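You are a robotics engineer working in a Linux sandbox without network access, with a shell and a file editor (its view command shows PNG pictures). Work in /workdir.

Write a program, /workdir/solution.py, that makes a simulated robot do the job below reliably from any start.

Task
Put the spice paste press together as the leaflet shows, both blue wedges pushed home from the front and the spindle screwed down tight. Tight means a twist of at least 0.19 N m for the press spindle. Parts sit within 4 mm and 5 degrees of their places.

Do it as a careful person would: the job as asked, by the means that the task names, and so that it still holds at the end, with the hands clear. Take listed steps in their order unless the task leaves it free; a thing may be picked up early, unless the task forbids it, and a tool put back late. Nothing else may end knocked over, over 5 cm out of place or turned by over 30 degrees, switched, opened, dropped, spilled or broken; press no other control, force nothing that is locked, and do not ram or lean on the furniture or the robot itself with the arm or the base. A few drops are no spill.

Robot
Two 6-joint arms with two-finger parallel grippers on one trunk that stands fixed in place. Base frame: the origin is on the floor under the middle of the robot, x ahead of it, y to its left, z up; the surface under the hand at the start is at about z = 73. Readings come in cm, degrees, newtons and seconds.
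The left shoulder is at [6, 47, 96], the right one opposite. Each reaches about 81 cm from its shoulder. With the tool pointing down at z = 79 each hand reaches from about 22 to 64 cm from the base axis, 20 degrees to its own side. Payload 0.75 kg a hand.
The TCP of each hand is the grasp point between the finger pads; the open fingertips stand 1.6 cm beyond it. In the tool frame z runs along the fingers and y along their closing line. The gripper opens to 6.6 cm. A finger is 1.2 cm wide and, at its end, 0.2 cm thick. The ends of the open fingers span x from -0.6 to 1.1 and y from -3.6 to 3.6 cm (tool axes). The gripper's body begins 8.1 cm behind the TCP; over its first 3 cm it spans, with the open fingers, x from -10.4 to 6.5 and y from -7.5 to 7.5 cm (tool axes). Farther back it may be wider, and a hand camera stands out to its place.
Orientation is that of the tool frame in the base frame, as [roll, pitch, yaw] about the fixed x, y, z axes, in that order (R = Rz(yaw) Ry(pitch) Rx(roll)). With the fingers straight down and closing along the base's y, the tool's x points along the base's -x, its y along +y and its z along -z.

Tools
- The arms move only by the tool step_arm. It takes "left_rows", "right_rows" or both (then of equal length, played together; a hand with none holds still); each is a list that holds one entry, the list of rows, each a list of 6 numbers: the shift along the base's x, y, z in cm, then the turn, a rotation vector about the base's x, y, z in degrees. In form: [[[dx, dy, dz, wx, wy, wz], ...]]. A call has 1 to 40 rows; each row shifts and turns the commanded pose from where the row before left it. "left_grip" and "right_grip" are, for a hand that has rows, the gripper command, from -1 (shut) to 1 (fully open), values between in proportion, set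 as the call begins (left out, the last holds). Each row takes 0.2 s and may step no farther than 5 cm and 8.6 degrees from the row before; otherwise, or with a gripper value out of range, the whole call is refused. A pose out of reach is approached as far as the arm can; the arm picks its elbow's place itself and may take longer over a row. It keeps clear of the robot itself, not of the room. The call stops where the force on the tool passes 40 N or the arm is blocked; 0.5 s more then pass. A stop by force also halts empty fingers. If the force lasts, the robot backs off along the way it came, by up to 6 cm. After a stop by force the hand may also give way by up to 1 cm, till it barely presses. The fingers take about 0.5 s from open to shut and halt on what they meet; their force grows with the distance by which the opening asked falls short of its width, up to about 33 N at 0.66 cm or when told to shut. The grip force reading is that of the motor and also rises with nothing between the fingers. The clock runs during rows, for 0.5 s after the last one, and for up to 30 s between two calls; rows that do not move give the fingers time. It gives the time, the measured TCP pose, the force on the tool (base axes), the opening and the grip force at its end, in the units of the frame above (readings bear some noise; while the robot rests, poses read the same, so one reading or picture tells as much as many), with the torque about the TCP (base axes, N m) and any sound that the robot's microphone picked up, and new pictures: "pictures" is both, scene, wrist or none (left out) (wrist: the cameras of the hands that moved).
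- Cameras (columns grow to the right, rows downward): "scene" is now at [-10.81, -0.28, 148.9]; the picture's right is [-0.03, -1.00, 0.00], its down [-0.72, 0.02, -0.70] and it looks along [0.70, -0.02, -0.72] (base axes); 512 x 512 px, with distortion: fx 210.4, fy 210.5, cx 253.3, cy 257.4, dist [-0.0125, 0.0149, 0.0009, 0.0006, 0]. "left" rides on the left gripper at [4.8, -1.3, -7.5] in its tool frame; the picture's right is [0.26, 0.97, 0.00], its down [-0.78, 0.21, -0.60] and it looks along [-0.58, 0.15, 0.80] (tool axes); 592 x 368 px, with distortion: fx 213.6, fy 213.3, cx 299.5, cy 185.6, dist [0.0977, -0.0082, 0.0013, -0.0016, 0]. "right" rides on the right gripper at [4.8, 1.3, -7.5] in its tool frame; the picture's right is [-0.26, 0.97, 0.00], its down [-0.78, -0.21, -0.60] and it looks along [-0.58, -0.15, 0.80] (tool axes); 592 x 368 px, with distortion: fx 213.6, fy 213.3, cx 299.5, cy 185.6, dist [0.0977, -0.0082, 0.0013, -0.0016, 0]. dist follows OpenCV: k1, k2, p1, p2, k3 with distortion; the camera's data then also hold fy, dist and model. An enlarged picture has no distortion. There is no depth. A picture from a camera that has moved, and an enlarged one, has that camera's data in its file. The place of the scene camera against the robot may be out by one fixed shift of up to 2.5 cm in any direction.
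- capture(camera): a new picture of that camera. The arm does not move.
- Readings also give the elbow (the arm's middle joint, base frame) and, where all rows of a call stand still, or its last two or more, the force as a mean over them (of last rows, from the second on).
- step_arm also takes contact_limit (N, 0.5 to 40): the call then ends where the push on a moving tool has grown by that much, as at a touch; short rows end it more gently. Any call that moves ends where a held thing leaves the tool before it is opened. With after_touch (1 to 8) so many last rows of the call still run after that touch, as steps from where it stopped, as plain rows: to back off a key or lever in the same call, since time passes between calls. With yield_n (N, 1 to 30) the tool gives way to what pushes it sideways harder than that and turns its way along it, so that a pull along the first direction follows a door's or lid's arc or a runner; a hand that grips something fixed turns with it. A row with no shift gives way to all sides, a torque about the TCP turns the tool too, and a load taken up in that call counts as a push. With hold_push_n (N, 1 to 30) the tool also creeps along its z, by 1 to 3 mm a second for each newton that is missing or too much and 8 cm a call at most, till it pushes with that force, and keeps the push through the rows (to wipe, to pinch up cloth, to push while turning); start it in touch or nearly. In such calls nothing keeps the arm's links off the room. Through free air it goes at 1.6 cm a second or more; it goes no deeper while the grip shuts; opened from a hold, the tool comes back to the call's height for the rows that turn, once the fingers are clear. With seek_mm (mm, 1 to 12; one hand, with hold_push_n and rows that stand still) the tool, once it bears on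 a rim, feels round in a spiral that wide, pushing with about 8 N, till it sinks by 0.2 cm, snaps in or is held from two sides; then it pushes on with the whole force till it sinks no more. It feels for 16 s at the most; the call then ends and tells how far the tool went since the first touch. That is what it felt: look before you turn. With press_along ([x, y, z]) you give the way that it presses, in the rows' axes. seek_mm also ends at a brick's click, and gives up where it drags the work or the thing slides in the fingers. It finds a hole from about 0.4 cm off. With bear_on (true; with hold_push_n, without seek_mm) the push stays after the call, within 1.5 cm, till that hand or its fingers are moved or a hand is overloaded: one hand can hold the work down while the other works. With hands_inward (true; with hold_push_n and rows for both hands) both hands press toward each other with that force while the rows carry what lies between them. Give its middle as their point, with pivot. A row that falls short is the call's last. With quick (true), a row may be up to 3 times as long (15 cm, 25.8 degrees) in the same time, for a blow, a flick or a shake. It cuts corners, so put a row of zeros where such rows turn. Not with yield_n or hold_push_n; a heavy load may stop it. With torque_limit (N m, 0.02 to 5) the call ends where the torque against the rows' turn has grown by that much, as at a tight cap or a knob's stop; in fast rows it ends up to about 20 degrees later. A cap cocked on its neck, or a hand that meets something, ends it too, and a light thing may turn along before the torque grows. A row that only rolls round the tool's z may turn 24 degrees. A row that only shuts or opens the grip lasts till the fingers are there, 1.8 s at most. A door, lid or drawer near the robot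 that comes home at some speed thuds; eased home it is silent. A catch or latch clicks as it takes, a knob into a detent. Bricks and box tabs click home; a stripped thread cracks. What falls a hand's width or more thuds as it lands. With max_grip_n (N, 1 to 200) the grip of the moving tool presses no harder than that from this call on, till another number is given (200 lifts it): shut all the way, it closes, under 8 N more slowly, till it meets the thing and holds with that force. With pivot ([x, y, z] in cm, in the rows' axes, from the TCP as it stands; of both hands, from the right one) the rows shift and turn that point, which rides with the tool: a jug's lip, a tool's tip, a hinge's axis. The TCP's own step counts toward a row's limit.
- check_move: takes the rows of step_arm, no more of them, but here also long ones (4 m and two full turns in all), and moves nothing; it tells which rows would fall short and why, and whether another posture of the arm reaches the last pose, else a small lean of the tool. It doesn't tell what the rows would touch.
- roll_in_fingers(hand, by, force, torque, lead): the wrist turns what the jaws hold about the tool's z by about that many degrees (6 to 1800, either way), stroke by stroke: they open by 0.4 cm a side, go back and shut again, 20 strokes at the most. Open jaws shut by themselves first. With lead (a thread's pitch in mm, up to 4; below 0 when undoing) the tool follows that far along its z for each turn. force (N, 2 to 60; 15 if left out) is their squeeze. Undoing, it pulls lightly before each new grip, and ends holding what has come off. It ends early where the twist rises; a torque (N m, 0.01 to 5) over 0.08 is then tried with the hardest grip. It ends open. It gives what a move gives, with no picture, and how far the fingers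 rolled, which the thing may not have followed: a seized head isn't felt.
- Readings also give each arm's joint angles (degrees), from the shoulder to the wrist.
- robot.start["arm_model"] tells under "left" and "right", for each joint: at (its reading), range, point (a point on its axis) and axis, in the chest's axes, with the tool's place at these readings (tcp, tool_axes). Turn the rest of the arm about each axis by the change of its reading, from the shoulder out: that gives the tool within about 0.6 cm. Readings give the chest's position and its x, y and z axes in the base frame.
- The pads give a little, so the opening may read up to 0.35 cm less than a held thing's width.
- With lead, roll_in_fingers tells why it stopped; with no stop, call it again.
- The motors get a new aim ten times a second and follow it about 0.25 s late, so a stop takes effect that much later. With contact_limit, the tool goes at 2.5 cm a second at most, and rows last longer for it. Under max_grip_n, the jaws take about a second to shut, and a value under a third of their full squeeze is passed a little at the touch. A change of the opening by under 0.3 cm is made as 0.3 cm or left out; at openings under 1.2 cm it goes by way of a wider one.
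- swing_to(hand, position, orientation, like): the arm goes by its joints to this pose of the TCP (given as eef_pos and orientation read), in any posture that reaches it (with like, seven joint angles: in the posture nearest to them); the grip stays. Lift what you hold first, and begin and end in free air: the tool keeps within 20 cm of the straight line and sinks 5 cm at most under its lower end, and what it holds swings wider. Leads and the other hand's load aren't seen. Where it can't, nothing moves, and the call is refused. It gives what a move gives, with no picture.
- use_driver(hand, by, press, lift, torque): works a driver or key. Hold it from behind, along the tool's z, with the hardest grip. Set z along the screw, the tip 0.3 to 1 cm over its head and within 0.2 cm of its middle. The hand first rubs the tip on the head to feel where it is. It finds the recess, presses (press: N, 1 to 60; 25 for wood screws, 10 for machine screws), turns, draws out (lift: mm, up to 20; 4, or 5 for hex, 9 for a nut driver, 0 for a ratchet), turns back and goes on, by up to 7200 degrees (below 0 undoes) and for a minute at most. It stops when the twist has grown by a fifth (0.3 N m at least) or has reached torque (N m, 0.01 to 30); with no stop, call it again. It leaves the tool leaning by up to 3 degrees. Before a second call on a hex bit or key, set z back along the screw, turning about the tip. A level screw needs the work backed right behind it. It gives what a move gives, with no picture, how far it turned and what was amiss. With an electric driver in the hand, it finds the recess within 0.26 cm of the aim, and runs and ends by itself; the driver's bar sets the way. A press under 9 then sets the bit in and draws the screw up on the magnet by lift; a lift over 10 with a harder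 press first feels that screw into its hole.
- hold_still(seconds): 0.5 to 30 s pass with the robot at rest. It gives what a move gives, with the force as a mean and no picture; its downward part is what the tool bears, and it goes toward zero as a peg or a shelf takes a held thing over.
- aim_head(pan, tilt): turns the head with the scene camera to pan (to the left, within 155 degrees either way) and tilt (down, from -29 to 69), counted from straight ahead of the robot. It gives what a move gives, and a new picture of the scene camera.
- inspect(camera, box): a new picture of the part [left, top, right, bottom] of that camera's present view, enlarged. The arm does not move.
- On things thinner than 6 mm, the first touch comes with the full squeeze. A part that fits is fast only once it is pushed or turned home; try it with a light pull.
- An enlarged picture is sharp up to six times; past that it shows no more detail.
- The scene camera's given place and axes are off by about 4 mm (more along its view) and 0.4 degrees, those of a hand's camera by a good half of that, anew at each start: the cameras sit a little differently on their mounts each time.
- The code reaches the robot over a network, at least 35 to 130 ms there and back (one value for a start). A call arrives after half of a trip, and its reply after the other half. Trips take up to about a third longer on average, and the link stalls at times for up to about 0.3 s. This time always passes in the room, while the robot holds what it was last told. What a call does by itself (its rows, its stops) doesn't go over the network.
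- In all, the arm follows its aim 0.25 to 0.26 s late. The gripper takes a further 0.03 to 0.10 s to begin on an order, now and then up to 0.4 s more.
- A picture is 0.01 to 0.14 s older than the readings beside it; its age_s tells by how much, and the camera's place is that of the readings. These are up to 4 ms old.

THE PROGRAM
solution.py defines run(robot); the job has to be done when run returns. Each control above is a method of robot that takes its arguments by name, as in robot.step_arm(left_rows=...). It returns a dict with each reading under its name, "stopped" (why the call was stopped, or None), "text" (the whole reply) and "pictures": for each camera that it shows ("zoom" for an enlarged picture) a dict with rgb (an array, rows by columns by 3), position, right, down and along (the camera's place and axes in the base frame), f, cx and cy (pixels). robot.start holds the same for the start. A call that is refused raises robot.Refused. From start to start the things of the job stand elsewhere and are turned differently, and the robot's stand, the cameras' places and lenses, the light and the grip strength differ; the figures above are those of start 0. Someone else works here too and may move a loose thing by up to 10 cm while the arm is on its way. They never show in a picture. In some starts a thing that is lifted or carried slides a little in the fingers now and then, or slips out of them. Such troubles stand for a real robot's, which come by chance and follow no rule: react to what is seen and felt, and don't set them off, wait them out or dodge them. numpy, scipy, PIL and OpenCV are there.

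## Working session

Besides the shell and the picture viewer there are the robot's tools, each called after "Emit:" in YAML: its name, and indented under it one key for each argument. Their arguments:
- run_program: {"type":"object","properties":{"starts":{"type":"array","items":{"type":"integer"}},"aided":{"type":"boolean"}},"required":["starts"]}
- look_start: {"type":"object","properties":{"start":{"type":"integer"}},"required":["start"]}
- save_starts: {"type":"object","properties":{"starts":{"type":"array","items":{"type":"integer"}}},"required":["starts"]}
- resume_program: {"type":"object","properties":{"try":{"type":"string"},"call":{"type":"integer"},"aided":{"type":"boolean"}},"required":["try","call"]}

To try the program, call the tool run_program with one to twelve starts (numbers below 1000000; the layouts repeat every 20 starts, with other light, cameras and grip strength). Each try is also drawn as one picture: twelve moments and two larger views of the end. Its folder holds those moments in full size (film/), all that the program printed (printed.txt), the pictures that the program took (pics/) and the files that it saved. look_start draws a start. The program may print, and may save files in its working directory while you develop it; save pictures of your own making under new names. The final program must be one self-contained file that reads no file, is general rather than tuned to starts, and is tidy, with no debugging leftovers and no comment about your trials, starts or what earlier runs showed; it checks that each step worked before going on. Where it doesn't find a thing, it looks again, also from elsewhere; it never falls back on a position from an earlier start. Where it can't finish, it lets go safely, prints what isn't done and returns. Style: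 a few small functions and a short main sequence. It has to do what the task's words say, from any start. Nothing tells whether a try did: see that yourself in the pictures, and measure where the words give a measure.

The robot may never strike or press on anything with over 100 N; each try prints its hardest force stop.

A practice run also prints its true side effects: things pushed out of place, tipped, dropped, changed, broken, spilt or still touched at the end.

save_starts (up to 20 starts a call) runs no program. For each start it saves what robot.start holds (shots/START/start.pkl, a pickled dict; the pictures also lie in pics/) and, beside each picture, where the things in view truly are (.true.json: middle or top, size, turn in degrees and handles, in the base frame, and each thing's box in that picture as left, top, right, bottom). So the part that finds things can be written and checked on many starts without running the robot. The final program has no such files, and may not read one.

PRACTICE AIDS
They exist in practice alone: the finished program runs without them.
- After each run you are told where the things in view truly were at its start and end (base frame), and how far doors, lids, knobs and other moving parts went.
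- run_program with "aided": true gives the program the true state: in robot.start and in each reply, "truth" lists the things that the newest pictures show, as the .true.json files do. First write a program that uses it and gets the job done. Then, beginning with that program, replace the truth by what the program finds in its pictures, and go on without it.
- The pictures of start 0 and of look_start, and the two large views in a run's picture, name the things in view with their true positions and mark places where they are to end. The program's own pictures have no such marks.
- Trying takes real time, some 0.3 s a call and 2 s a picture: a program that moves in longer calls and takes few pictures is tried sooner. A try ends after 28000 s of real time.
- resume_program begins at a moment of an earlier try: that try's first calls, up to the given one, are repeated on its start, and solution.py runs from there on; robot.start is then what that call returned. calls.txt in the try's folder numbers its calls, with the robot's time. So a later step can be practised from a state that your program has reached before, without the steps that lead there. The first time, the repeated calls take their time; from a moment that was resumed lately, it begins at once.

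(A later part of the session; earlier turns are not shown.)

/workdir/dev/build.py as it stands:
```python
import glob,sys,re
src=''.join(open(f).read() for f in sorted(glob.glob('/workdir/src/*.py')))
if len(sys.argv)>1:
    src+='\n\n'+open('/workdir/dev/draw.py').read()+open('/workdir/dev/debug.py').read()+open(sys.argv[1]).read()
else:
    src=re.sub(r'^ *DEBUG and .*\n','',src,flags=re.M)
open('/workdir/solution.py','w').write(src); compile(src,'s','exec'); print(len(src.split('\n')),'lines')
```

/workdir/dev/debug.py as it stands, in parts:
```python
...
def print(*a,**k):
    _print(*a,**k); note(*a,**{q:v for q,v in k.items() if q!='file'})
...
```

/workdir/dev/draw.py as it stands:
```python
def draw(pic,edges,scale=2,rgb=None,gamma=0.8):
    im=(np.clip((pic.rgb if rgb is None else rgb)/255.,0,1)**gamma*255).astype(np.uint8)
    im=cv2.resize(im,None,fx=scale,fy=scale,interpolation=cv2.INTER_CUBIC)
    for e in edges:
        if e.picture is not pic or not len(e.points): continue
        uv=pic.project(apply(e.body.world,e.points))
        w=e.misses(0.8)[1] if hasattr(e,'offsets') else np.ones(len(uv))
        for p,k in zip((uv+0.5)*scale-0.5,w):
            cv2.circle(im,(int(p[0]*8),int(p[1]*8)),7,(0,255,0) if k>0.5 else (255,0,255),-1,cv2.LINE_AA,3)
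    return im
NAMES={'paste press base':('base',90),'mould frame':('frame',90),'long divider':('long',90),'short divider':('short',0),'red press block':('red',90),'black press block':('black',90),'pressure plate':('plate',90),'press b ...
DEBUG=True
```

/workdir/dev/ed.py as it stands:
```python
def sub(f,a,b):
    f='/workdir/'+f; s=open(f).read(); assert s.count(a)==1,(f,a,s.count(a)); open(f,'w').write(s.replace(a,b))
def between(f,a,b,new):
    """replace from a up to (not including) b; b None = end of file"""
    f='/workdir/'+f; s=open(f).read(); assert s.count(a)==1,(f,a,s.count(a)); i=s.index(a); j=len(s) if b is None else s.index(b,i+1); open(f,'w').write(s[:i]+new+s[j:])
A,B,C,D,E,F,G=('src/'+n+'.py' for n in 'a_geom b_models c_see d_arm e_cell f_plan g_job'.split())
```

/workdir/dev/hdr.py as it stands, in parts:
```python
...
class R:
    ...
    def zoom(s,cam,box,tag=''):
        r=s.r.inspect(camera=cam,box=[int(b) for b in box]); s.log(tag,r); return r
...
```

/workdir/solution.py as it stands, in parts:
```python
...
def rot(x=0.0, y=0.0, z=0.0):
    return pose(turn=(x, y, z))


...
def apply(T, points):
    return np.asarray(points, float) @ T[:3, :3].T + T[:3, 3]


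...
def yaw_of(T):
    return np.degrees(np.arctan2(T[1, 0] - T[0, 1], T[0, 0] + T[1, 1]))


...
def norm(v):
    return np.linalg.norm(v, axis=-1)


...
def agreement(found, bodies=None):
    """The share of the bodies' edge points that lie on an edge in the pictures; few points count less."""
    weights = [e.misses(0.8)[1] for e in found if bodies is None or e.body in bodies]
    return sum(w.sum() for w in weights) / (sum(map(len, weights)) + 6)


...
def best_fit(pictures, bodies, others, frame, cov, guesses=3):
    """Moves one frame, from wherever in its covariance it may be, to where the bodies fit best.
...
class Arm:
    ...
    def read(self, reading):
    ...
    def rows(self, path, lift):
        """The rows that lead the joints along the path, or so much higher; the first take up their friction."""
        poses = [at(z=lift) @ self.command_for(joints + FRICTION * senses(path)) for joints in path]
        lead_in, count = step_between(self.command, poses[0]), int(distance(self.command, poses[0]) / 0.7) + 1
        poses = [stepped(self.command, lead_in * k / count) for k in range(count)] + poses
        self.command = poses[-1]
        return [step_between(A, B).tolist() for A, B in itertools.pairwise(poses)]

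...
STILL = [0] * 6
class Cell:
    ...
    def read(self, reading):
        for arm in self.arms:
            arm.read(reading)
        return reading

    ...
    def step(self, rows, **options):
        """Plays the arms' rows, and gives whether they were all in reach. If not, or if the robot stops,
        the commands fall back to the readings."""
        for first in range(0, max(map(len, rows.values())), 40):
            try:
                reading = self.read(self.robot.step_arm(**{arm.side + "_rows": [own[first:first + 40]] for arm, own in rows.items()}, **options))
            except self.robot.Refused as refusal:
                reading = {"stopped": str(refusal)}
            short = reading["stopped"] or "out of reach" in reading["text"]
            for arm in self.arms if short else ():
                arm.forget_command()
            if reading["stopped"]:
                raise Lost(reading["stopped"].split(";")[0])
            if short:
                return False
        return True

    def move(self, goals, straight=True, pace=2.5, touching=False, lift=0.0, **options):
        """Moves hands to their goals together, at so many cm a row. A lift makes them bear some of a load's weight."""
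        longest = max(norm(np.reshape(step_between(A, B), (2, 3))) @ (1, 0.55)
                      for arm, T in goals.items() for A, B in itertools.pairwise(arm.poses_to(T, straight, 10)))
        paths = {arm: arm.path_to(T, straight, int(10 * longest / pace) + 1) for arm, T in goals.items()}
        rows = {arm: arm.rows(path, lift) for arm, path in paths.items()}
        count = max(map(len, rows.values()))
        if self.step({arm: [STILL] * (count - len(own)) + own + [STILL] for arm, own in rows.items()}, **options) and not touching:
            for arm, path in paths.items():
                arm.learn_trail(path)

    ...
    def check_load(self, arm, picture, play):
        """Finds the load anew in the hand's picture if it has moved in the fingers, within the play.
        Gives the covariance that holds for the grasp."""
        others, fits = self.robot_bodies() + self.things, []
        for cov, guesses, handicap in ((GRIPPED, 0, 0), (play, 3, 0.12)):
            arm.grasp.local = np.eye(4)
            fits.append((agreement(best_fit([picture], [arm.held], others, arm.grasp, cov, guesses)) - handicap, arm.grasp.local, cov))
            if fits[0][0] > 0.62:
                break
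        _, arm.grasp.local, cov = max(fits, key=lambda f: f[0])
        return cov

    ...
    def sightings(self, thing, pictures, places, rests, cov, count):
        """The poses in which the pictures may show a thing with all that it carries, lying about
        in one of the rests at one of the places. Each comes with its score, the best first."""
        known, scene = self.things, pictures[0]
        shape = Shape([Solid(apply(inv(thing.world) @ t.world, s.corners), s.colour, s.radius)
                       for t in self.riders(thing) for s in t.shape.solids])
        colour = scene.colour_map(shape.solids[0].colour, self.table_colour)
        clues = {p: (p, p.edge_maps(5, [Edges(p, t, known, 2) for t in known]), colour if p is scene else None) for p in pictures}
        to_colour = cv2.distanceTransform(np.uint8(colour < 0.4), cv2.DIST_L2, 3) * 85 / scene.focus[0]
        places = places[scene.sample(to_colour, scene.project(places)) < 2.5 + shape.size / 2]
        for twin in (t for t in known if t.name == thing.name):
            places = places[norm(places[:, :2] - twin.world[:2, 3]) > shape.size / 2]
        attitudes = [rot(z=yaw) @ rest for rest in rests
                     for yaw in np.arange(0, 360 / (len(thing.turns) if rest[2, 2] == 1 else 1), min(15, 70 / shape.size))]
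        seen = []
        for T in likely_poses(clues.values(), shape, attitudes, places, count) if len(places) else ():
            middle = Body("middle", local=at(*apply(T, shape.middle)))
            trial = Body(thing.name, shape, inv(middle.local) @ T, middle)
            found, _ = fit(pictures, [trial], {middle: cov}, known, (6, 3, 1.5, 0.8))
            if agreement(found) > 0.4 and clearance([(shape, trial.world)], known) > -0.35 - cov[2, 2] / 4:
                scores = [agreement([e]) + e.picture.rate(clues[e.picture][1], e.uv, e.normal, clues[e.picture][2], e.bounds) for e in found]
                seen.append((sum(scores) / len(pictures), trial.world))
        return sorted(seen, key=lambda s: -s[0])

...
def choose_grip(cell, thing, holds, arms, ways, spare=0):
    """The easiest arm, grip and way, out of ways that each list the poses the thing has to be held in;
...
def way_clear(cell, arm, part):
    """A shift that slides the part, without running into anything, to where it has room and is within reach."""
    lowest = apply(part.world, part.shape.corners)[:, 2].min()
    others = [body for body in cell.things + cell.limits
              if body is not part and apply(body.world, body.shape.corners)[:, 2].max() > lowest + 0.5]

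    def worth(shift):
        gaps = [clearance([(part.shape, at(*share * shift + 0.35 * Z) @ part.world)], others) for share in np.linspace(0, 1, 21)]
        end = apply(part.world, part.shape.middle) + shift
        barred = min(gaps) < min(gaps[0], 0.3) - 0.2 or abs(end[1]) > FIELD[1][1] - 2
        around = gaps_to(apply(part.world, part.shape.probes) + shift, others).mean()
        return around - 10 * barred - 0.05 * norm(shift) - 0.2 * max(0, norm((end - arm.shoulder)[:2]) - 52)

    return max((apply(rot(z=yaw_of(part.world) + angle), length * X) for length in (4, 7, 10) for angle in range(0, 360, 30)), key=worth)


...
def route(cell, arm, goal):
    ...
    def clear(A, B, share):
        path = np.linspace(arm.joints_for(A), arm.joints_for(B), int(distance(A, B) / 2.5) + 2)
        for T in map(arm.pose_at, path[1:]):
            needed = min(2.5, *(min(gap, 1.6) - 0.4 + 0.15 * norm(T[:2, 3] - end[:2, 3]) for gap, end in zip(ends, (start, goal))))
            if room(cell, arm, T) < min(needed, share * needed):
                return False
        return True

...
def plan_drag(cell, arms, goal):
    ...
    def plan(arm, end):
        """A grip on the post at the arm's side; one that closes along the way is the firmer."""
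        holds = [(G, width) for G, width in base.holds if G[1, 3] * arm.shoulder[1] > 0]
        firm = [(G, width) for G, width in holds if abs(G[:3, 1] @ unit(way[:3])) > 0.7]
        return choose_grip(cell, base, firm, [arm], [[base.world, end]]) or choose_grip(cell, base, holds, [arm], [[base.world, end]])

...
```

Emit:
run_program:
  starts: [50,51,52,53,54,55,56,57,58,59]

```text
start 50: the program ran to its end; ended at 1360 s after 881 calls; force stops 0; side effects: none; picture: runs/044_start50/film.png
truly, at the start (base frame, cm): paste press base middle [52.0, 7.0, 80.7], turned -90.0 degrees; mould frame middle [64.2, 42.5, 75.5], turned -90.0 degrees; long divider middle [54.5, 42.5, 75.5], turned -90.0 degrees; short divider middle [48.8, 42.5, 75.5], turned -90.0 degrees; red press block middle [48.8, -12.5, 76.1], turned -2.0 degrees; red press block middle [48.3, -27.3, 76.1], turned -2.0 degrees; black press block middle [48.6, -19.9, 76.1], turned -2.0 degrees; black press block middle [48.0, -34.7, 76.1], turned -2.0 degrees; pressure plate middle [65.6, -24.2, 74.9], turned -92.0 degrees; press beam middle [57.1, -23.9, 74.9], turned -92.0 degrees; locking wedge middle [51.9, 30.0, 74.7], turned -90.0 degrees; locking wedge middle [51.9, 24.8, 74.7], turned -90.0 degrees; press spindle middle [64.5, 27.0, 77.9], turned -90.0 degrees; parts board middle [58.0, 36.5, 75.4], turned -90.0 degrees
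truly, at the end (base frame, cm): paste press base middle [51.1, 7.2, 80.7], turned -90.0 degrees; mould frame middle [51.1, 7.1, 78.2], turned -90.0 degrees; short divider middle [51.0, 7.2, 78.2], turned 180.0 degrees; red press block middle [53.5, 10.7, 78.8], turned 90.0 degrees; red press block middle [48.8, 10.7, 78.8], turned -90.0 degrees; black press block middle [48.9, 3.7, 78.8], turned -90.0 degrees; pressure plate middle [51.2, 7.0, 82.2], turned 90.0 degrees; press beam middle [51.2, 7.1, 85.3], turned -90.0 degrees; locking wedge middle [51.2, 17.2, 87.1], turned -92.0 degrees; locking wedge middle [51.1, -2.8, 87.1], turned -90.0 degrees; press spindle middle [51.2, 7.1, 86.6], turned -151.0 degrees
truly, parts that move: second towel arm turns from 0 (shut) to 122 (open) degrees: 77 at the start, 77 to 77 on the way, 77 at the end; lowest towel arm turns from 0 (shut) to 122 (open) degrees: 42 at the start, 42 to 42 on the way, 42 at the end
Looking again: the wedge is not home
The press is put together.

start 51: the program ran to its end; ended at 1221 s after 834 calls; force stops 0; side effects: none; picture: runs/044_start51/film.png
truly, at the start (base frame, cm): paste press base middle [57.0, 2.0, 80.7], turned -90.0 degrees; mould frame middle [69.2, 37.5, 75.5], turned -90.0 degrees; long divider middle [59.5, 37.5, 75.5], turned -90.0 degrees; short divider middle [53.8, 37.5, 75.5], turned -90.0 degrees; red press block middle [55.2, -17.7, 76.1], turned -7.0 degrees; red press block middle [53.4, -32.4, 76.1], turned -7.0 degrees; black press block middle [54.3, -25.1, 76.1], turned -7.0 degrees; black press block middle [52.5, -39.7, 76.1], turned -7.0 degrees; pressure plate middle [70.9, -30.7, 74.9], turned -97.0 degrees; press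 beam middle [62.5, -29.7, 74.9], turned -97.0 degrees; locking wedge middle [56.9, 25.0, 74.7], turned -90.0 degrees; locking wedge middle [56.9, 19.8, 74.7], turned -90.0 degrees; press spindle middle [69.5, 22.0, 77.9], turned -90.0 degrees
truly, at the end (base frame, cm): paste press base middle [56.0, 1.8, 80.7], turned -90.0 degrees; mould frame middle [56.0, 1.8, 78.2], turned -90.0 degrees; long divider middle [55.9, 1.8, 78.2], turned -90.0 degrees; short divider middle [56.0, 1.8, 78.2], turned 0.0 degrees; red press block middle [53.7, 5.3, 78.8], turned 90.0 degrees; black press block middle [53.6, -1.7, 78.8], turned -90.0 degrees; pressure plate middle [56.1, 1.9, 82.2], turned 90.0 degrees; press beam middle [56.0, 1.9, 85.3], turned -90.0 degrees; locking wedge middle [56.1, -8.1, 87.1], turned -90.0 degrees; locking wedge middle [56.2, 11.8, 87.1], turned -90.0 degrees; press spindle middle [56.0, 1.9, 86.6], turned -150.0 degrees
truly, parts that move: second towel arm turns from 0 (shut) to 122 (open) degrees: 77 at the start, 77 to 77 on the way, 77 at the end; lowest towel arm turns from 0 (shut) to 122 (open) degrees: 42 at the start, 42 to 42 on the way, 42 at the end
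The press is put together.

start 52: the program ran to its end; ended at 1290 s after 893 calls; force stops 0; side effects: none; picture: runs/044_start52/film.png
truly, at the start (base frame, cm): paste press base middle [52.0, 2.0, 80.7], turned -90.0 degrees; mould frame middle [64.2, 37.5, 75.5], turned -90.0 degrees; long divider middle [54.5, 37.5, 75.5], turned -90.0 degrees; short divider middle [48.8, 37.5, 75.5], turned -90.0 degrees; red press block middle [49.3, -16.4, 76.1], turned 0.0 degrees; red press block middle [49.3, -31.2, 76.1], turned 0.0 degrees; black press block middle [49.3, -23.8, 76.1], turned 0.0 degrees; black press block middle [49.3, -38.6, 76.1], turned 0.0 degrees; pressure plate middle [66.5, -27.5, 74.9], turned -90.0 degrees; press beam middle [58.0, -27.5, 74.9], turned -90.0 degrees; locking wedge middle [51.9, 25.0, 74.7], turned -90.0 degrees; locking wedge middle [51.9, 19.8, 74.7], turned -90.0 degrees; press spindle middle [64.5, 22.0, 77.9], turned -90.0 degrees; parts board middle [58.0, 31.5, 75.4], turned -90.0 degrees
truly, at the end (base frame, cm): paste press base middle [51.0, 2.3, 80.7], turned -90.0 degrees; mould frame middle [51.1, 2.2, 78.2], turned -90.0 degrees; short divider middle [51.1, 2.3, 78.2], turned -180.0 degrees; red press block middle [48.8, 5.7, 78.8], turned -90.0 degrees; black press block middle [48.9, -1.1, 78.8], turned 90.0 degrees; pressure plate middle [51.1, 2.3, 82.2], turned 90.0 degrees; press beam middle [50.9, 2.3, 85.3], turned -90.0 degrees; locking wedge middle [51.2, -7.7, 87.1], turned -90.0 degrees; locking wedge middle [51.1, 12.3, 87.1], turned -90.0 degrees; press spindle middle [50.9, 2.3, 86.6], turned -149.0 degrees
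truly, parts that move: second towel arm turns from 0 (shut) to 122 (open) degrees: 77 at the start, 77 to 77 on the way, 77 at the end; lowest towel arm turns from 0 (shut) to 122 (open) degrees: 42 at the start, 42 to 42 on the way, 42 at the end
The press is put together.

start 53: the program ran to its end; ended at 1440 s after 948 calls; force stops 0; side effects: none; picture: runs/044_start53/film.png
truly, at the start (base frame, cm): paste press base middle [52.0, -3.0, 80.7], turned -90.0 degrees; mould frame middle [64.2, 32.5, 75.5], turned -90.0 degrees; long divider middle [54.5, 32.5, 75.5], turned -90.0 degrees; short divider middle [48.8, 32.5, 75.5], turned -90.0 degrees; red press block middle [49.4, -24.4, 76.1], turned -2.0 degrees; red press block middle [49.0, -39.2, 76.1], turned -2.0 degrees; black press block middle [49.2, -31.8, 76.1], turned -2.0 degrees; black press block middle [48.8, -46.6, 76.1], turned -2.0 degrees; pressure plate middle [66.3, -35.9, 74.9], turned -92.0 degrees; press beam middle [57.8, -35.7, 74.9], turned -92.0 degrees; locking wedge middle [51.9, 20.0, 74.7], turned -90.0 degrees; locking wedge middle [51.9, 14.8, 74.7], turned -90.0 degrees; press spindle middle [64.5, 17.0, 77.9], turned -90.0 degrees; parts board middle [57.8, -35.7, 73.4], turned -92.0 degrees
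truly, at the end (base frame, cm): paste press base middle [51.1, -3.0, 80.7], turned -90.0 degrees; mould frame middle [51.1, -3.0, 78.2], turned -90.0 degrees; short divider middle [51.0, -2.9, 78.2], turned 180.0 degrees; red press block middle [48.9, 0.6, 78.8], turned -90.0 degrees; red press block middle [53.4, 0.6, 78.8], turned 90.0 degrees; black press block middle [48.9, -6.3, 78.8], turned -90.0 degrees; pressure plate middle [51.1, -3.0, 82.2], turned 90.0 degrees; press beam middle [51.1, -3.0, 85.3], turned -90.0 degrees; locking wedge middle [51.2, -13.1, 87.1], turned -90.0 degrees; locking wedge middle [51.2, 6.9, 87.1], turned -90.0 degrees; press spindle middle [51.1, -3.0, 86.6], turned -149.0 degrees
truly, parts that move: second towel arm turns from 0 (shut) to 122 (open) degrees: 77 at the start, 77 to 77 on the way, 77 at the end; lowest towel arm turns from 0 (shut) to 122 (open) degrees: 42 at the start, 42 to 42 on the way, 42 at the end
Looking again: stopped in row 6 (right hand): the held thing left the tool
Looking again: stopped in row 7 (right hand): the held thing left the tool
The press is put together.

start 54: the program ran to its end; ended at 1465 s after 969 calls; force stops 0; side effects: none; picture: runs/044_start54/film.png
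truly, at the start (base frame, cm): paste press base middle [57.0, 2.0, 80.7], turned -90.0 degrees; mould frame middle [69.2, 37.5, 75.5], turned -90.0 degrees; long divider middle [59.5, 37.5, 75.5], turned -90.0 degrees; short divider middle [53.8, 37.5, 75.5], turned -90.0 degrees; red press block middle [54.4, -20.3, 76.1], turned -1.0 degrees; red press block middle [54.1, -35.0, 76.1], turned -1.0 degrees; black press block middle [54.3, -27.7, 76.1], turned -1.0 degrees; black press block middle [54.0, -42.4, 76.1], turned -1.0 degrees; pressure plate middle [71.4, -31.7, 74.9], turned -91.0 degrees; press beam middle [62.9, -31.5, 74.9], turned -91.0 degrees; locking wedge middle [56.9, 25.0, 74.7], turned -90.0 degrees; locking wedge middle [56.9, 19.8, 74.7], turned -90.0 degrees; press spindle middle [69.5, 22.0, 77.9], turned -90.0 degrees; parts board middle [63.0, 31.5, 75.4], turned -90.0 degrees
truly, at the end (base frame, cm): paste press base middle [55.3, 2.0, 80.7], turned -90.0 degrees; mould frame middle [55.2, 2.0, 78.2], turned -90.0 degrees; long divider middle [55.2, 2.0, 78.2], turned -90.0 degrees; short divider middle [55.2, 2.0, 78.2], turned 180.0 degrees; red press block middle [53.0, 5.4, 78.8], turned 90.0 degrees; red press block middle [57.5, 5.4, 78.8], turned 90.0 degrees; black press block middle [52.9, -1.5, 78.8], turned -90.0 degrees; pressure plate middle [55.3, 2.0, 82.2], turned 90.0 degrees; press beam middle [55.3, 2.0, 85.3], turned -90.0 degrees; locking wedge middle [55.4, -8.0, 87.1], turned -90.0 degrees; locking wedge middle [55.4, 11.9, 87.1], turned -90.0 degrees; press spindle middle [55.3, 2.0, 86.6], turned -151.0 degrees
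truly, parts that move: second towel arm turns from 0 (shut) to 122 (open) degrees: 77 at the start, 77 to 77 on the way, 77 at the end; lowest towel arm turns from 0 (shut) to 122 (open) degrees: 42 at the start, 42 to 42 on the way, 42 at the end
Looking again: stopped in row 6 (right hand): the held thing left the tool
Looking again: stopped in row 8 (right hand): the held thing left the tool
Looking again: stopped in row 7 (right hand): the held thing left the tool
The press is put together.

start 55: the program ran to its end; ended at 1395 s after 995 calls; force stops 0; side effects: none; picture: runs/044_start55/film.png
truly, at the start (base frame, cm): paste press base middle [52.0, 2.0, 80.7], turned -90.0 degrees; mould frame middle [64.2, 37.5, 75.5], turned -90.0 degrees; long divider middle [54.5, 37.5, 75.5], turned -90.0 degrees; short divider middle [48.8, 37.5, 75.5], turned -90.0 degrees; red press block middle [49.3, -16.4, 76.1], turned 0.0 degrees; red press block middle [49.3, -31.2, 76.1], turned 0.0 degrees; black press block middle [49.3, -23.8, 76.1], turned 0.0 degrees; black press block middle [49.3, -38.6, 76.1], turned 0.0 degrees; pressure plate middle [66.5, -27.5, 74.9], turned -90.0 degrees; press beam middle [58.0, -27.5, 74.9], turned -90.0 degrees; locking wedge middle [51.9, 25.0, 74.7], turned -90.0 degrees; locking wedge middle [51.9, 19.8, 74.7], turned -90.0 degrees; press spindle middle [64.5, 22.0, 77.9], turned -90.0 degrees; parts board middle [58.0, -27.5, 73.4], turned -90.0 degrees; parts board middle [58.0, 31.5, 75.4], turned -90.0 degrees
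truly, at the end (base frame, cm): paste press base middle [50.8, 2.0, 80.7], turned -88.0 degrees; mould frame middle [50.8, 2.0, 78.2], turned -88.0 degrees; long divider middle [50.8, 2.0, 78.2], turned -88.0 degrees; short divider middle [50.8, 2.0, 78.2], turned -178.0 degrees; red press block middle [48.4, 5.4, 78.8], turned -88.0 degrees; black press block middle [48.5, -1.6, 78.8], turned 92.0 degrees; pressure plate middle [50.9, 2.0, 82.2], turned 92.0 degrees; press beam middle [50.8, 2.0, 85.3], turned -88.0 degrees; locking wedge middle [51.2, -7.9, 87.1], turned -88.0 degrees; locking wedge middle [50.6, 11.9, 87.1], turned -88.0 degrees; press spindle middle [50.8, 2.0, 86.6], turned -149.0 degrees
truly, parts that move: second towel arm turns from 0 (shut) to 122 (open) degrees: 77 at the start, 77 to 77 on the way, 77 at the end; lowest towel arm turns from 0 (shut) to 122 (open) degrees: 42 at the start, 42 to 42 on the way, 42 at the end
Looking again: stopped in row 8 (left hand): the held thing left the tool
Looking again: the red block is not where it was
The press is put together.

start 56: the program ran to its end; ended at 1190 s after 846 calls; force stops 0; side effects: none; picture: runs/044_start56/film.png
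truly, at the start (base frame, cm): paste press base middle [52.0, 2.0, 80.7], turned -90.0 degrees; mould frame middle [64.2, 37.5, 75.5], turned -90.0 degrees; long divider middle [54.5, 37.5, 75.5], turned -90.0 degrees; short divider middle [48.8, 37.5, 75.5], turned -90.0 degrees; red press block middle [49.3, -16.4, 76.1], turned 0.0 degrees; red press block middle [49.3, -31.2, 76.1], turned 0.0 degrees; black press block middle [49.3, -23.8, 76.1], turned 0.0 degrees; black press block middle [49.3, -38.6, 76.1], turned 0.0 degrees; pressure plate middle [66.5, -27.5, 74.9], turned -90.0 degrees; press beam middle [58.0, -27.5, 74.9], turned -90.0 degrees; locking wedge middle [51.9, 25.0, 74.7], turned -90.0 degrees; locking wedge middle [51.9, 19.8, 74.7], turned -90.0 degrees; press spindle middle [64.5, 22.0, 77.9], turned -90.0 degrees; parts board middle [58.0, -27.5, 73.4], turned -90.0 degrees
truly, at the end (base frame, cm): paste press base middle [51.2, 2.3, 80.7], turned -90.0 degrees; mould frame middle [51.2, 2.3, 78.2], turned -89.0 degrees; short divider middle [51.2, 2.3, 78.2], turned 1.0 degrees; red press block middle [53.6, 5.8, 78.8], turned 90.0 degrees; red press block middle [48.9, 5.8, 78.8], turned -90.0 degrees; black press block middle [49.0, -1.1, 78.8], turned 90.0 degrees; black press block middle [53.6, -1.1, 78.8], turned -90.0 degrees; pressure plate middle [51.2, 2.2, 82.2], turned 91.0 degrees; press beam middle [51.1, 2.3, 85.3], turned -90.0 degrees; locking wedge middle [51.3, 12.4, 87.1], turned -90.0 degrees; locking wedge middle [51.4, -7.8, 87.1], turned -90.0 degrees; press spindle middle [51.1, 2.3, 86.6], turned -150.0 degrees
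truly, parts that move: second towel arm turns from 0 (shut) to 122 (open) degrees: 77 at the start, 77 to 77 on the way, 77 at the end; lowest towel arm turns from 0 (shut) to 122 (open) degrees: 42 at the start, 42 to 42 on the way, 42 at the end
The press is put together.

start 57: the program ran to its end; ended at 1272 s after 879 calls; force stops 0; side effects: none; picture: runs/044_start57/film.png
truly, at the start (base frame, cm): paste press base middle [57.0, 2.0, 80.7], turned -90.0 degrees; mould frame middle [69.2, 37.5, 75.5], turned -90.0 degrees; long divider middle [59.5, 37.5, 75.5], turned -90.0 degrees; short divider middle [53.8, 37.5, 75.5], turned -90.0 degrees; red press block middle [55.0, -19.9, 76.1], turned -8.0 degrees; red press block middle [53.0, -34.5, 76.1], turned -8.0 degrees; black press block middle [54.0, -27.2, 76.1], turned -8.0 degrees; black press block middle [52.0, -41.9, 76.1], turned -8.0 degrees; pressure plate middle [70.5, -33.2, 74.9], turned -98.0 degrees; press beam middle [62.1, -32.0, 74.9], turned -98.0 degrees; locking wedge middle [56.9, 25.0, 74.7], turned -90.0 degrees; locking wedge middle [56.9, 19.8, 74.7], turned -90.0 degrees; press spindle middle [69.5, 22.0, 77.9], turned -90.0 degrees; parts board middle [63.0, 31.5, 75.4], turned -90.0 degrees
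truly, at the end (base frame, cm): paste press base middle [56.3, 2.1, 80.7], turned -90.0 degrees; mould frame middle [56.3, 2.0, 78.2], turned -90.0 degrees; short divider middle [56.3, 2.1, 78.2], turned 0.0 degrees; red press block middle [54.1, 5.5, 78.8], turned -90.0 degrees; black press block middle [54.1, -1.3, 78.8], turned -90.0 degrees; pressure plate middle [56.3, 2.1, 82.2], turned 90.0 degrees; press beam middle [56.3, 2.1, 85.3], turned -90.0 degrees; locking wedge middle [56.4, -7.9, 87.1], turned -90.0 degrees; locking wedge middle [56.4, 12.1, 87.1], turned -90.0 degrees; press spindle middle [56.3, 2.1, 86.6], turned -150.0 degrees
truly, parts that move: second towel arm turns from 0 (shut) to 122 (open) degrees: 77 at the start, 77 to 77 on the way, 77 at the end; lowest towel arm turns from 0 (shut) to 122 (open) degrees: 42 at the start, 42 to 42 on the way, 42 at the end
The press is put together.

start 58: the program ran to its end; ended at 1207 s after 832 calls; force stops 0; side effects: none; picture: runs/044_start58/film.png
truly, at the start (base frame, cm): paste press base middle [52.0, 2.0, 80.7], turned -90.0 degrees; mould frame middle [64.2, 37.5, 75.5], turned -90.0 degrees; long divider middle [54.5, 37.5, 75.5], turned -90.0 degrees; short divider middle [48.8, 37.5, 75.5], turned -90.0 degrees; red press block middle [49.3, -16.4, 76.1], turned 0.0 degrees; red press block middle [49.3, -31.2, 76.1], turned 0.0 degrees; black press block middle [49.3, -23.8, 76.1], turned 0.0 degrees; black press block middle [49.3, -38.6, 76.1], turned 0.0 degrees; pressure plate middle [66.5, -27.5, 74.9], turned -90.0 degrees; press beam middle [58.0, -27.5, 74.9], turned -90.0 degrees; locking wedge middle [51.9, 25.0, 74.7], turned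 -90.0 degrees; locking wedge middle [51.9, 19.8, 74.7], turned -90.0 degrees; press spindle middle [64.5, 22.0, 77.9], turned -90.0 degrees; parts board middle [58.0, 31.5, 75.4], turned -90.0 degrees
truly, at the end (base frame, cm): paste press base middle [51.1, 2.1, 80.7], turned -90.0 degrees; mould frame middle [51.0, 2.1, 78.2], turned -90.0 degrees; short divider middle [51.0, 2.2, 78.2], turned 180.0 degrees; red press block middle [53.4, 5.7, 78.8], turned 90.0 degrees; red press block middle [48.7, 5.6, 78.8], turned -90.0 degrees; black press block middle [48.9, -1.2, 78.8], turned -90.0 degrees; pressure plate middle [51.0, 2.1, 82.2], turned 90.0 degrees; press beam middle [51.1, 2.2, 85.3], turned -90.0 degrees; locking wedge middle [51.2, -7.9, 87.1], turned -90.0 degrees; locking wedge middle [51.2, 12.2, 87.1], turned -90.0 degrees; press spindle middle [51.1, 2.2, 86.6], turned -149.0 degrees
truly, parts that move: second towel arm turns from 0 (shut) to 122 (open) degrees: 77 at the start, 77 to 77 on the way, 77 at the end; lowest towel arm turns from 0 (shut) to 122 (open) degrees: 42 at the start, 42 to 42 on the way, 42 at the end
Looking again: the wedge is not where it was
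The press is put together.

start 59: the program ran to its end; ended at 1500 s after 970 calls; force stops 2, the hardest at 40 N; side effects: none; picture: runs/044_start59/film.png
truly, at the start (base frame, cm): paste press base middle [52.0, 2.0, 80.7], turned -90.0 degrees; mould frame middle [64.2, 37.5, 75.5], turned -90.0 degrees; long divider middle [54.5, 37.5, 75.5], turned -90.0 degrees; short divider middle [48.8, 37.5, 75.5], turned -90.0 degrees; red press block middle [49.3, -16.4, 76.1], turned 0.0 degrees; red press block middle [49.3, -31.2, 76.1], turned 0.0 degrees; black press block middle [49.3, -23.8, 76.1], turned 0.0 degrees; black press block middle [49.3, -38.6, 76.1], turned 0.0 degrees; pressure plate middle [66.5, -27.5, 74.9], turned -90.0 degrees; press beam middle [58.0, -27.5, 74.9], turned -90.0 degrees; locking wedge middle [51.9, 25.0, 74.7], turned -90.0 degrees; locking wedge middle [51.9, 19.8, 74.7], turned -90.0 degrees; press spindle middle [64.5, 22.0, 77.9], turned -90.0 degrees; parts board middle [58.0, 31.5, 75.4], turned -90.0 degrees; paste press leaflet middle [82.5, 30.0, 86.3], turned -90.0 degrees; parts board middle [58.0, -27.5, 73.4], turned -90.0 degrees
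truly, at the end (base frame, cm): paste press base middle [50.2, 2.2, 80.7], turned -88.0 degrees; mould frame middle [50.2, 2.3, 78.2], turned -88.0 degrees; short divider middle [50.1, 2.3, 78.2], turned -179.0 degrees; red press block middle [52.3, 5.7, 78.8], turned 92.0 degrees; red press block middle [47.9, 5.6, 78.8], turned -89.0 degrees; black press block middle [48.0, -1.1, 78.8], turned -89.0 degrees; pressure plate middle [50.2, 2.3, 82.2], turned 92.0 degrees; press beam middle [50.1, 2.2, 85.3], turned -88.0 degrees; locking wedge middle [50.6, -7.7, 87.1], turned -88.0 degrees; locking wedge middle [49.9, 12.1, 87.1], turned -88.0 degrees; press spindle middle [50.1, 2.2, 86.6], turned -148.0 degrees
truly, parts that move: second towel arm turns from 0 (shut) to 122 (open) degrees: 77 at the start, 77 to 77 on the way, 77 at the end; lowest towel arm turns from 0 (shut) to 122 (open) degrees: 42 at the start, 42 to 42 on the way, 42 at the end
Looking again: stopped in row 9 (right hand): the held thing left the tool
Looking again: stopped in row 5 (right hand): the held thing left the tool
Looking again: stopped in row 7 (right hand): the held thing left the tool
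Looking again: stopped in row 10 (right hand): the held thing left the tool
The press is put together.
```

```bash
cd /workdir; cat /tmp/dry.txt | cut -c1-200 | head -22; ls runs/044_start59 runs/044_start59/film; python3 -c "
import cv2
im=cv2.imread('runs/044_start59/film.png'); print(im.shape); s=1400/im.shape[1]; cv2.imwrite('/tmp/a.jpg',cv2.resize(im,None,fx=s,fy=s,interpolation=cv2.INTER_AREA))"; grep -c . runs/044_start59/calls.txt; grep -i "stop" runs/044_start59/calls.txt | head -20
```

```text
035_start20.txt P r [ 0. 0. -1.] [ 55. 28. 82. 0. 70. 145. P l [ 0. 0. -1.] [-52. 22. 92. 0. 66. 38. T l 22 P r [ 0. 0.26 -0.97] [ 36. 46. 53. 13. 73. 123. P l [ 0. -0.26 -0.97] [-34. 44. 56. -13. 72.
035_start21.txt P r [ 0. 0. -1.] [ 56. 29. 81. 0. 70. 146. P l [ 0. 0. -1.] [-52. 21. 94. 0. 65. 38. T l 23 P r [ 0. 0.13 -0.99] [ 34. 41. 61. 6. 74. 123. P l [ 0. -0.26 -0.97] [ -38. 48. 48. -12. 75.
035_start22.txt P r [ 0. 0. -1.] [ 55. 28. 82. 0. 70. 145. P l [ 0. 0. -1.] [-52. 22. 92. 0. 66. 38. T l 22 P r [ 0. 0.26 -0.97] [ 37. 46. 52. 13. 73. 124. P l [ 0. -0.13 -0.99] [-36. 45. 52. -6. 78. 
035_start23.txt BEYOND left [ 28.65 -8.1 93.64 -0. 167.5 -0. ] -9 travel BEYOND left [ 28.65 -8.1 93.64 -0. 167.5 -0. ] -9 align P r [ 0. 0. -1.] [ 55. 27. 84. 0. 69. 145. P l [ 0. 0. -1.] [-53. 23. 9
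035_start24.txt P r [ 0. 0. -1.] [ 55. 28. 82. 0. 70. 145. P l [ 0. 0. -1.] [-52. 22. 92. 0. 66. 38. T l 22 P r [ 0. 0.5 -0.87] [ 29. 52. 45. 28. 70. 112. P l [ 0. -0.38 -0.92] [-29. 50. 46. -20. 74. 
035_start25.txt P r [ 0. 0. -1.] [ 55. 28. 82. 0. 70. 145. P l [ 0. 0. -1.] [-52. 22. 92. 0. 66. 38. T l 22 P r [ 0. 0.38 -0.92] [ 34. 46. 54. 20. 68. 118. P l [ 0. -0.13 -0.99] [ -34. 46. 51. -6. 79.
035_start26.txt P r [ 0. 0. -1.] [ 55. 28. 82. 0. 70. 145. P l [ 0. 0. -1.] [-52. 22. 92. 0. 66. 38. T l 22 P r [ 0. 0.38 -0.92] [ 34. 48. 51. 20. 70. 119. P l [ 0. -0.26 -0.97] [-32. 44. 56. -13. 73.
035_start27.txt P r [ 0. 0. -1.] [ 56. 29. 81. 0. 70. 146. P l [ 0. 0. -1.] [-52. 21. 94. 0. 65. 38. T l 23 P r [ 0. 0.38 -0.92] [ 27. 46. 53. 21. 71. 112. P l [ 0. -0.61 -0.79] [-29. 51. 50. -36. 64.
035_start28.txt P r [ 0. 0. -1.] [ 55. 28. 82. 0. 70. 145. P l [ 0. 0. -1.] [-52. 22. 92. 0. 66. 38. T l 22 P r [ 0. 0.61 -0.79] [ 27. 51. 51. 37. 65. 105. P l [ 0. -0.38 -0.92] [-28. 50. 46. -21. 74.
035_start29.txt BEYOND left [ 28.65 -8.1 93.64 -0. 167.5 -0. ] -9 travel BEYOND left [ 28.65 -8.1 93.64 -0. 167.5 -0. ] -9 align P r [ 0. 0. -1.] [ 55. 27. 84. 0. 69. 145. P l [ 0. 0. -1.] [-53. 23. 9
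036_start30.txt BEYOND left [ 28.65 -8.1 93.64 0. 167.5 0. ] -9 travel BEYOND left [ 28.65 -8.1 93.64 0. 167.5 0. ] -9 align P r [ 0. 0. -1.] [ 55. 27. 84. 0. 69. 145. P l [ 0. 0. -1.] [-53. 23. 91. 0
036_start31.txt P r [ 0. 0. -1.] [ 55. 28. 82. 0. 70. 145. P l [ 0. 0. -1.] [-52. 22. 92. 0. 66. 38. T l 22 P r [ 0. 0.5 -0.87] [ 30. 51. 46. 28. 69. 112. P l [ 0. -0.38 -0.92] [-28. 48. 49. -21. 73. 
036_start32.txt P r [ 0. 0. -1.] [ 55. 28. 82. 0. 70. 145. P l [ 0. 0. -1.] [-52. 22. 92. 0. 66. 38. T l 22 P r [ 0. 0.26 -0.97] [ 35. 48. 49. 13. 75. 123. P l [ 0. -0.26 -0.97] [-34. 44. 56. -13. 72.
036_start33.txt P r [ 0. 0. -1.] [ 56. 29. 81. 0. 70. 146. P l [ 0. 0. -1.] [-52. 21. 94. 0. 65. 38. T l 23 P r [ 0. 0.13 -0.99] [ 35. 44. 55. 6. 77. 123. P l [ 0. -0.26 -0.97] [ -37. 48. 47. -12. 75.
036_start34.txt P r [ 0. 0. -1.] [ 55. 28. 82. 0. 70. 145. P l [ 0. 0. -1.] [-52. 22. 92. 0. 66. 38. T l 22 P r [ 0. 0.61 -0.79] [ 28. 50. 51. 37. 64. 106. P l [ 0. -0.38 -0.92] [-28. 47. 51. -21. 72.
036_start35.txt P r [ 0. 0. -1.] [ 55. 28. 82. 0. 70. 145. P l [ 0. 0. -1.] [-52. 22. 92. 0. 66. 38. T l 22 P r [ 0. 0.26 -0.97] [ 37. 46. 52. 13. 73. 124. P l [ 0. -0.13 -0.99] [-36. 44. 54. -6. 77. 
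036_start36.txt P r [ 0. 0. -1.] [ 55. 28. 82. 0. 70. 145. P l [ 0. 0. -1.] [-52. 22. 92. 0. 66. 38. T l 22 P r [ 0. 0.38 -0.92] [ 33. 46. 54. 20. 69. 118. P l [ 0. -0.26 -0.97] [-33. 46. 53. -13. 74.
036_start37.txt P r [ 0. 0. -1.] [ 55. 28. 82. 0. 70. 145. P l [ 0. 0. -1.] [-52. 22. 92. 0. 66. 38. T l 22 P r [ 0. 0.5 -0.87] [ 29. 51. 48. 28. 69. 112. P l [ 0. -0.38 -0.92] [-29. 48. 50. -21. 72. 
036_start38.txt P r [ 0. 0. -1.] [ 55. 28. 82. 0. 70. 145. P l [ 0. 0. -1.] [-52. 22. 92. 0. 66. 38. T l 22 P r [ 0. 0.26 -0.97] [ 36. 47. 50. 12. 74. 124. P l [ 0. -0.13 -0.99] [ -35. 45. 52. -6. 78.
036_start39.txt P r [ 0. 0. -1.] [ 55. 28. 82. 0. 70. 145. P l [ 0. 0. -1.] [-52. 22. 92. 0. 66. 38. T l 22 P r [ 0. 0.26 -0.97] [ 36. 43. 58. 13. 71. 123. P l [ 0. -0.13 -0.99] [-38. 45. 52. -6. 78. 
runs/044_start59:
calls.txt
film
film.png
pics
printed.txt
solution.py

runs/044_start59/film:
00_0s.png
01_52s.png
02_101s.png
03_147s.png
04_218s.png
05_349s.png
06_480s.png
07_756s.png
08_902s.png
09_1054s.png
10_1306s.png
11_1500s.png
(1000, 1280, 3)
970
```

View /tmp/a.jpg

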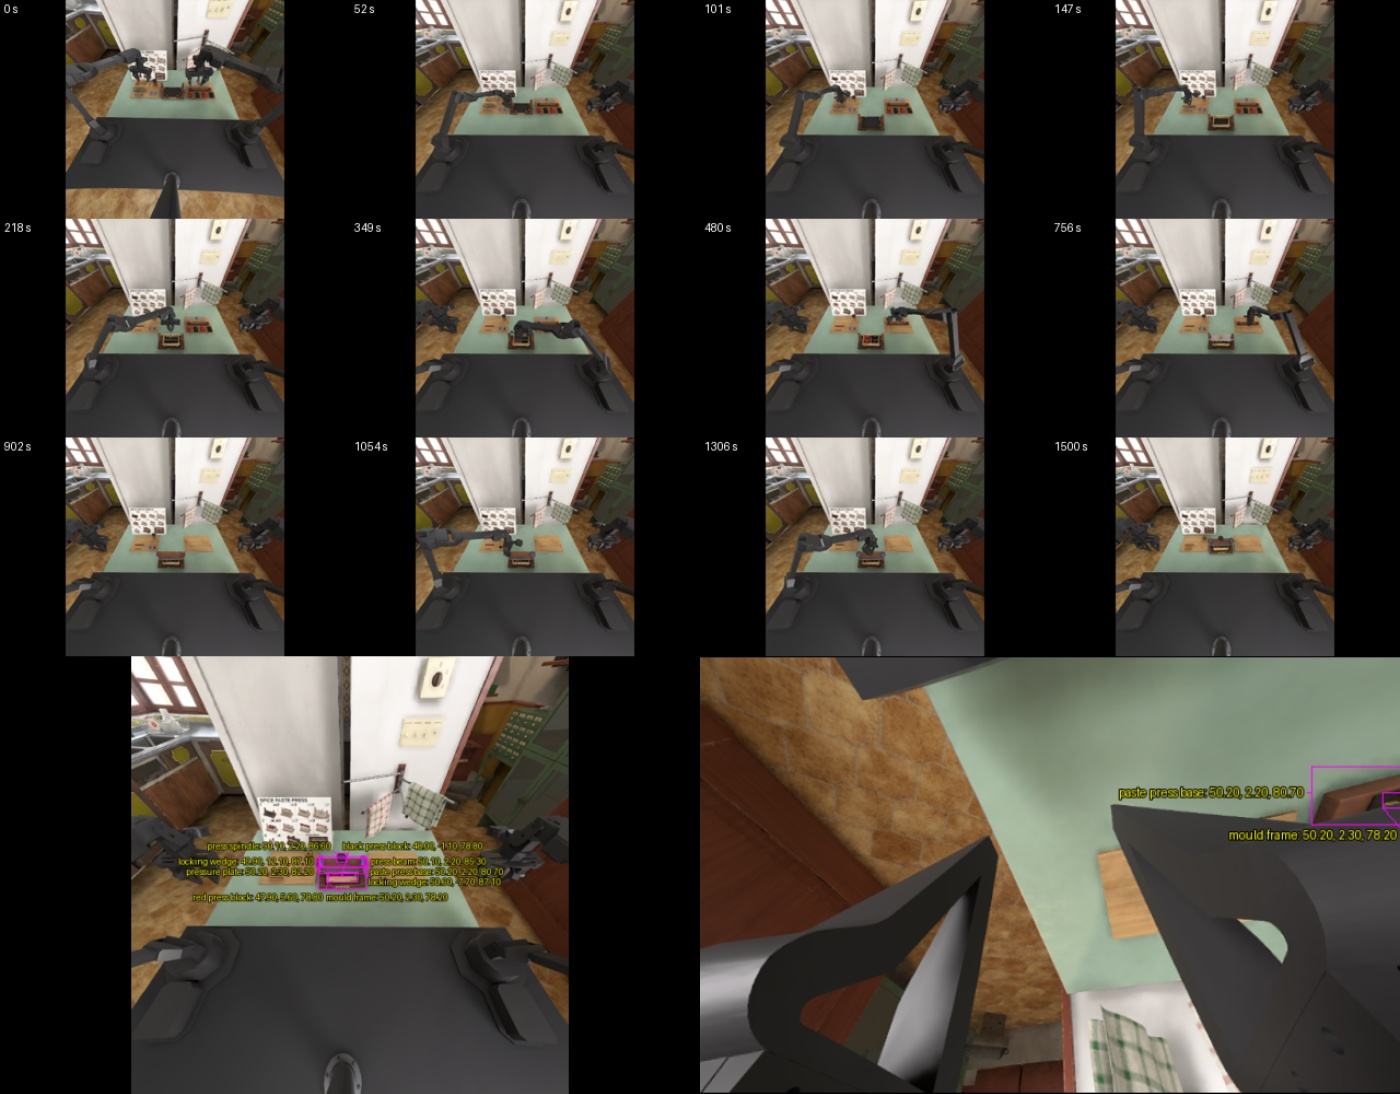

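```bash
cd /workdir; cat > dev/inner.py <<'E'
# montage: for each run the last close-up with the four blocks uncovered, and the last close-up of all
import cv2,glob,os,sys,numpy as np
tiles=[]
for run in sys.argv[1:]:
    fs=sorted(glob.glob(f'/workdir/runs/{run}/pics/*zoom.png'),key=lambda f:int(os.path.basename(f).split('_')[0]))
    ims=[cv2.resize(cv2.imread(f),(280,280),interpolation=cv2.INTER_AREA) for f in fs]
    def red(im):
        b,g,r=np.moveaxis(im[100:180,70:145].astype(float)+10,2,0); return ((r/g>1.9)&(r/b>1.9)&(r>70)).sum()
    c=np.array([red(i) for i in ims]); n=len(c)
    k=max(i for i in range(int(n*0.8)) if c[i]>0.8*np.sort(c[:int(n*0.8)])[-4])
    t=np.vstack([ims[k][50:230],ims[-1][40:240]]); cv2.putText(t,run[4:],(4,16),0,0.55,(0,255,255),1); tiles.append(t)
cv2.imwrite('/tmp/a.jpg',np.vstack([np.hstack(tiles[:5]),np.hstack(tiles[5:])]))
E
python3 dev/inner.py 044_start5{0,1,2,3,4,5,6,7,8,9}
```

```text
(no output)
```

View /tmp/a.jpg

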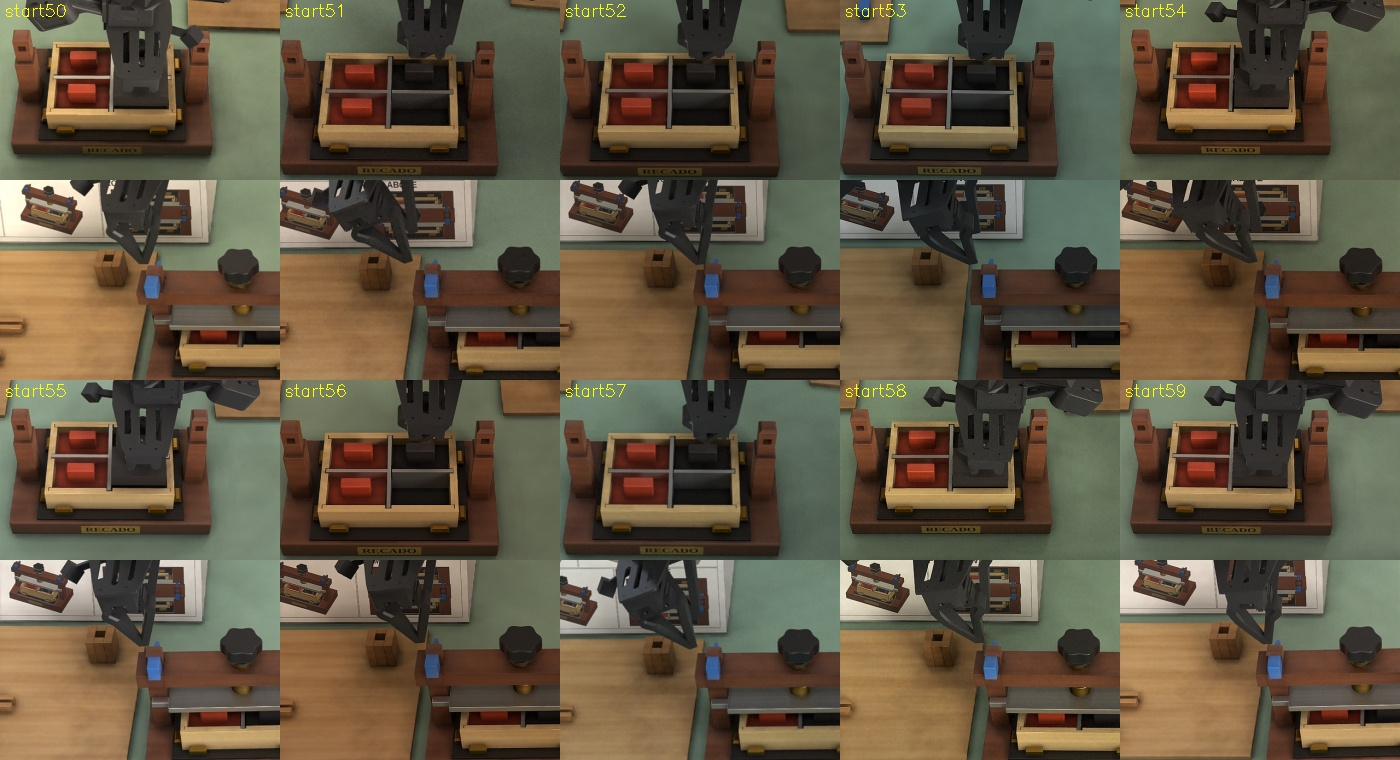

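```bash
cd /workdir; for r in runs/039_* runs/041_*; do grep -h "^stroke" $r/log.txt | tail -1 | cut -c1-40; done | paste -sd' ' | cut -c1-900; cat > /tmp/e.py <<'E'
exec(open('/workdir/dev/ed.py').read())
sub(E,'''            try:
                reading = self.read(self.robot.step_arm(**{arm.side + "_rows": [own[first:first + 40]] for arm, own in rows.items()}, **options))''',
'''            orders = {arm.side + "_rows": [own[first:first + 40]] for arm, own in rows.items()}
            try:
                reading = self.read(self.robot.step_arm(**orders, **options))''')
sub(E,'''        if self.step({arm: [STILL] * (count - len(own)) + own + [STILL] for arm, own in rows.items()}, **options) and not touching:''',
'''        rows = {arm: [STILL] * (count - len(own)) + own + [STILL] for arm, own in rows.items()}
        if self.step(rows, **options) and not touching:''')
sub(E,'''            fits.append((agreement(best_fit([picture], [arm.held], others, arm.grasp, cov, guesses)) - handicap, arm.grasp.local, cov))''',
'''            found = best_fit([picture], [arm.held], others, arm.grasp, cov, guesses)
            fits.append((agreement(found) - handicap, arm.grasp.local, cov))''')
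sub(E,'''clues[e.picture][2], e.bounds) for e in found]''','''clues[e.picture][2], e.bounds)
                          for e in found]''')
sub(F,'''    return max((apply(rot(z=yaw_of(part.world) + angle), length * X) for length in (4, 7, 10) for angle in range(0, 360, 30)), key=worth)''',
'''    directions = [apply(rot(z=yaw_of(part.world) + angle), X) for angle in range(0, 360, 30)]
    return max((length * direction for length in (4, 7, 10) for direction in directions), key=worth)''')
sub(F,'''            needed = min(2.5, *(min(gap, 1.6) - 0.4 + 0.15 * norm(T[:2, 3] - end[:2, 3]) for gap, end in zip(ends, (start, goal))))''',
'''            needed = min(2.5, *(min(gap, 1.6) - 0.4 + 0.15 * norm(T[:2, 3] - end[:2, 3])
                                for gap, end in zip(ends, (start, goal))))''')
sub(G,'''        return choose_grip(cell, base, firm, [arm], [[base.world, end]]) or choose_grip(cell, base, holds, [arm], [[base.world, end]])''',
'''        stations = [base.world, end]
        return choose_grip(cell, base, firm, [arm], [stations]) or choose_grip(cell, base, holds, [arm], [stations])''')
E
python3 /tmp/e.py; python3 dev/build.py; diff /tmp/solution_044.py solution.py | grep -c '^[<>]'; cp solution.py /tmp/solution_045.py; cp -r src /tmp/src_045
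```

```text
stroke 219 4.09 0.6507824984541569 [-0.0 stroke 219 4.19 0.6305745635175153 [-0.0 stroke 234 4.17 0.7672889480425352 [ -0. stroke 214 4.2 0.7571674064132052 [ 0.01 stroke 215 4.13 0.6231975473262151 [-0.0 stroke 212 4.16 0.6758817169508633 [-0.0 stroke 211 4.19 0.5558344577917649 [-0.0 stroke 209 4.14 0.5685740665520357 [-0.  stroke 215 4.14 0.5642745603460873 [-0.0 stroke 211 4.2 0.686419363536906 [-0.02  stroke 211 4.32 0.6470377900492194 [-0.0 stroke 212 4.3 0.6129981058230065 [-0.02 stroke 209 4.23 0.6212005672792019 [-0.0 stroke 226 4.2 0.5886680584678932 [ -0.0 stroke 209 4.16 0.7165035104578106 [-0.0 stroke 209 4.18 0.7606790120216971 [-0.0 stroke 207 4.14 0.8692172293572558 [-0.0
1865 lines
21
```

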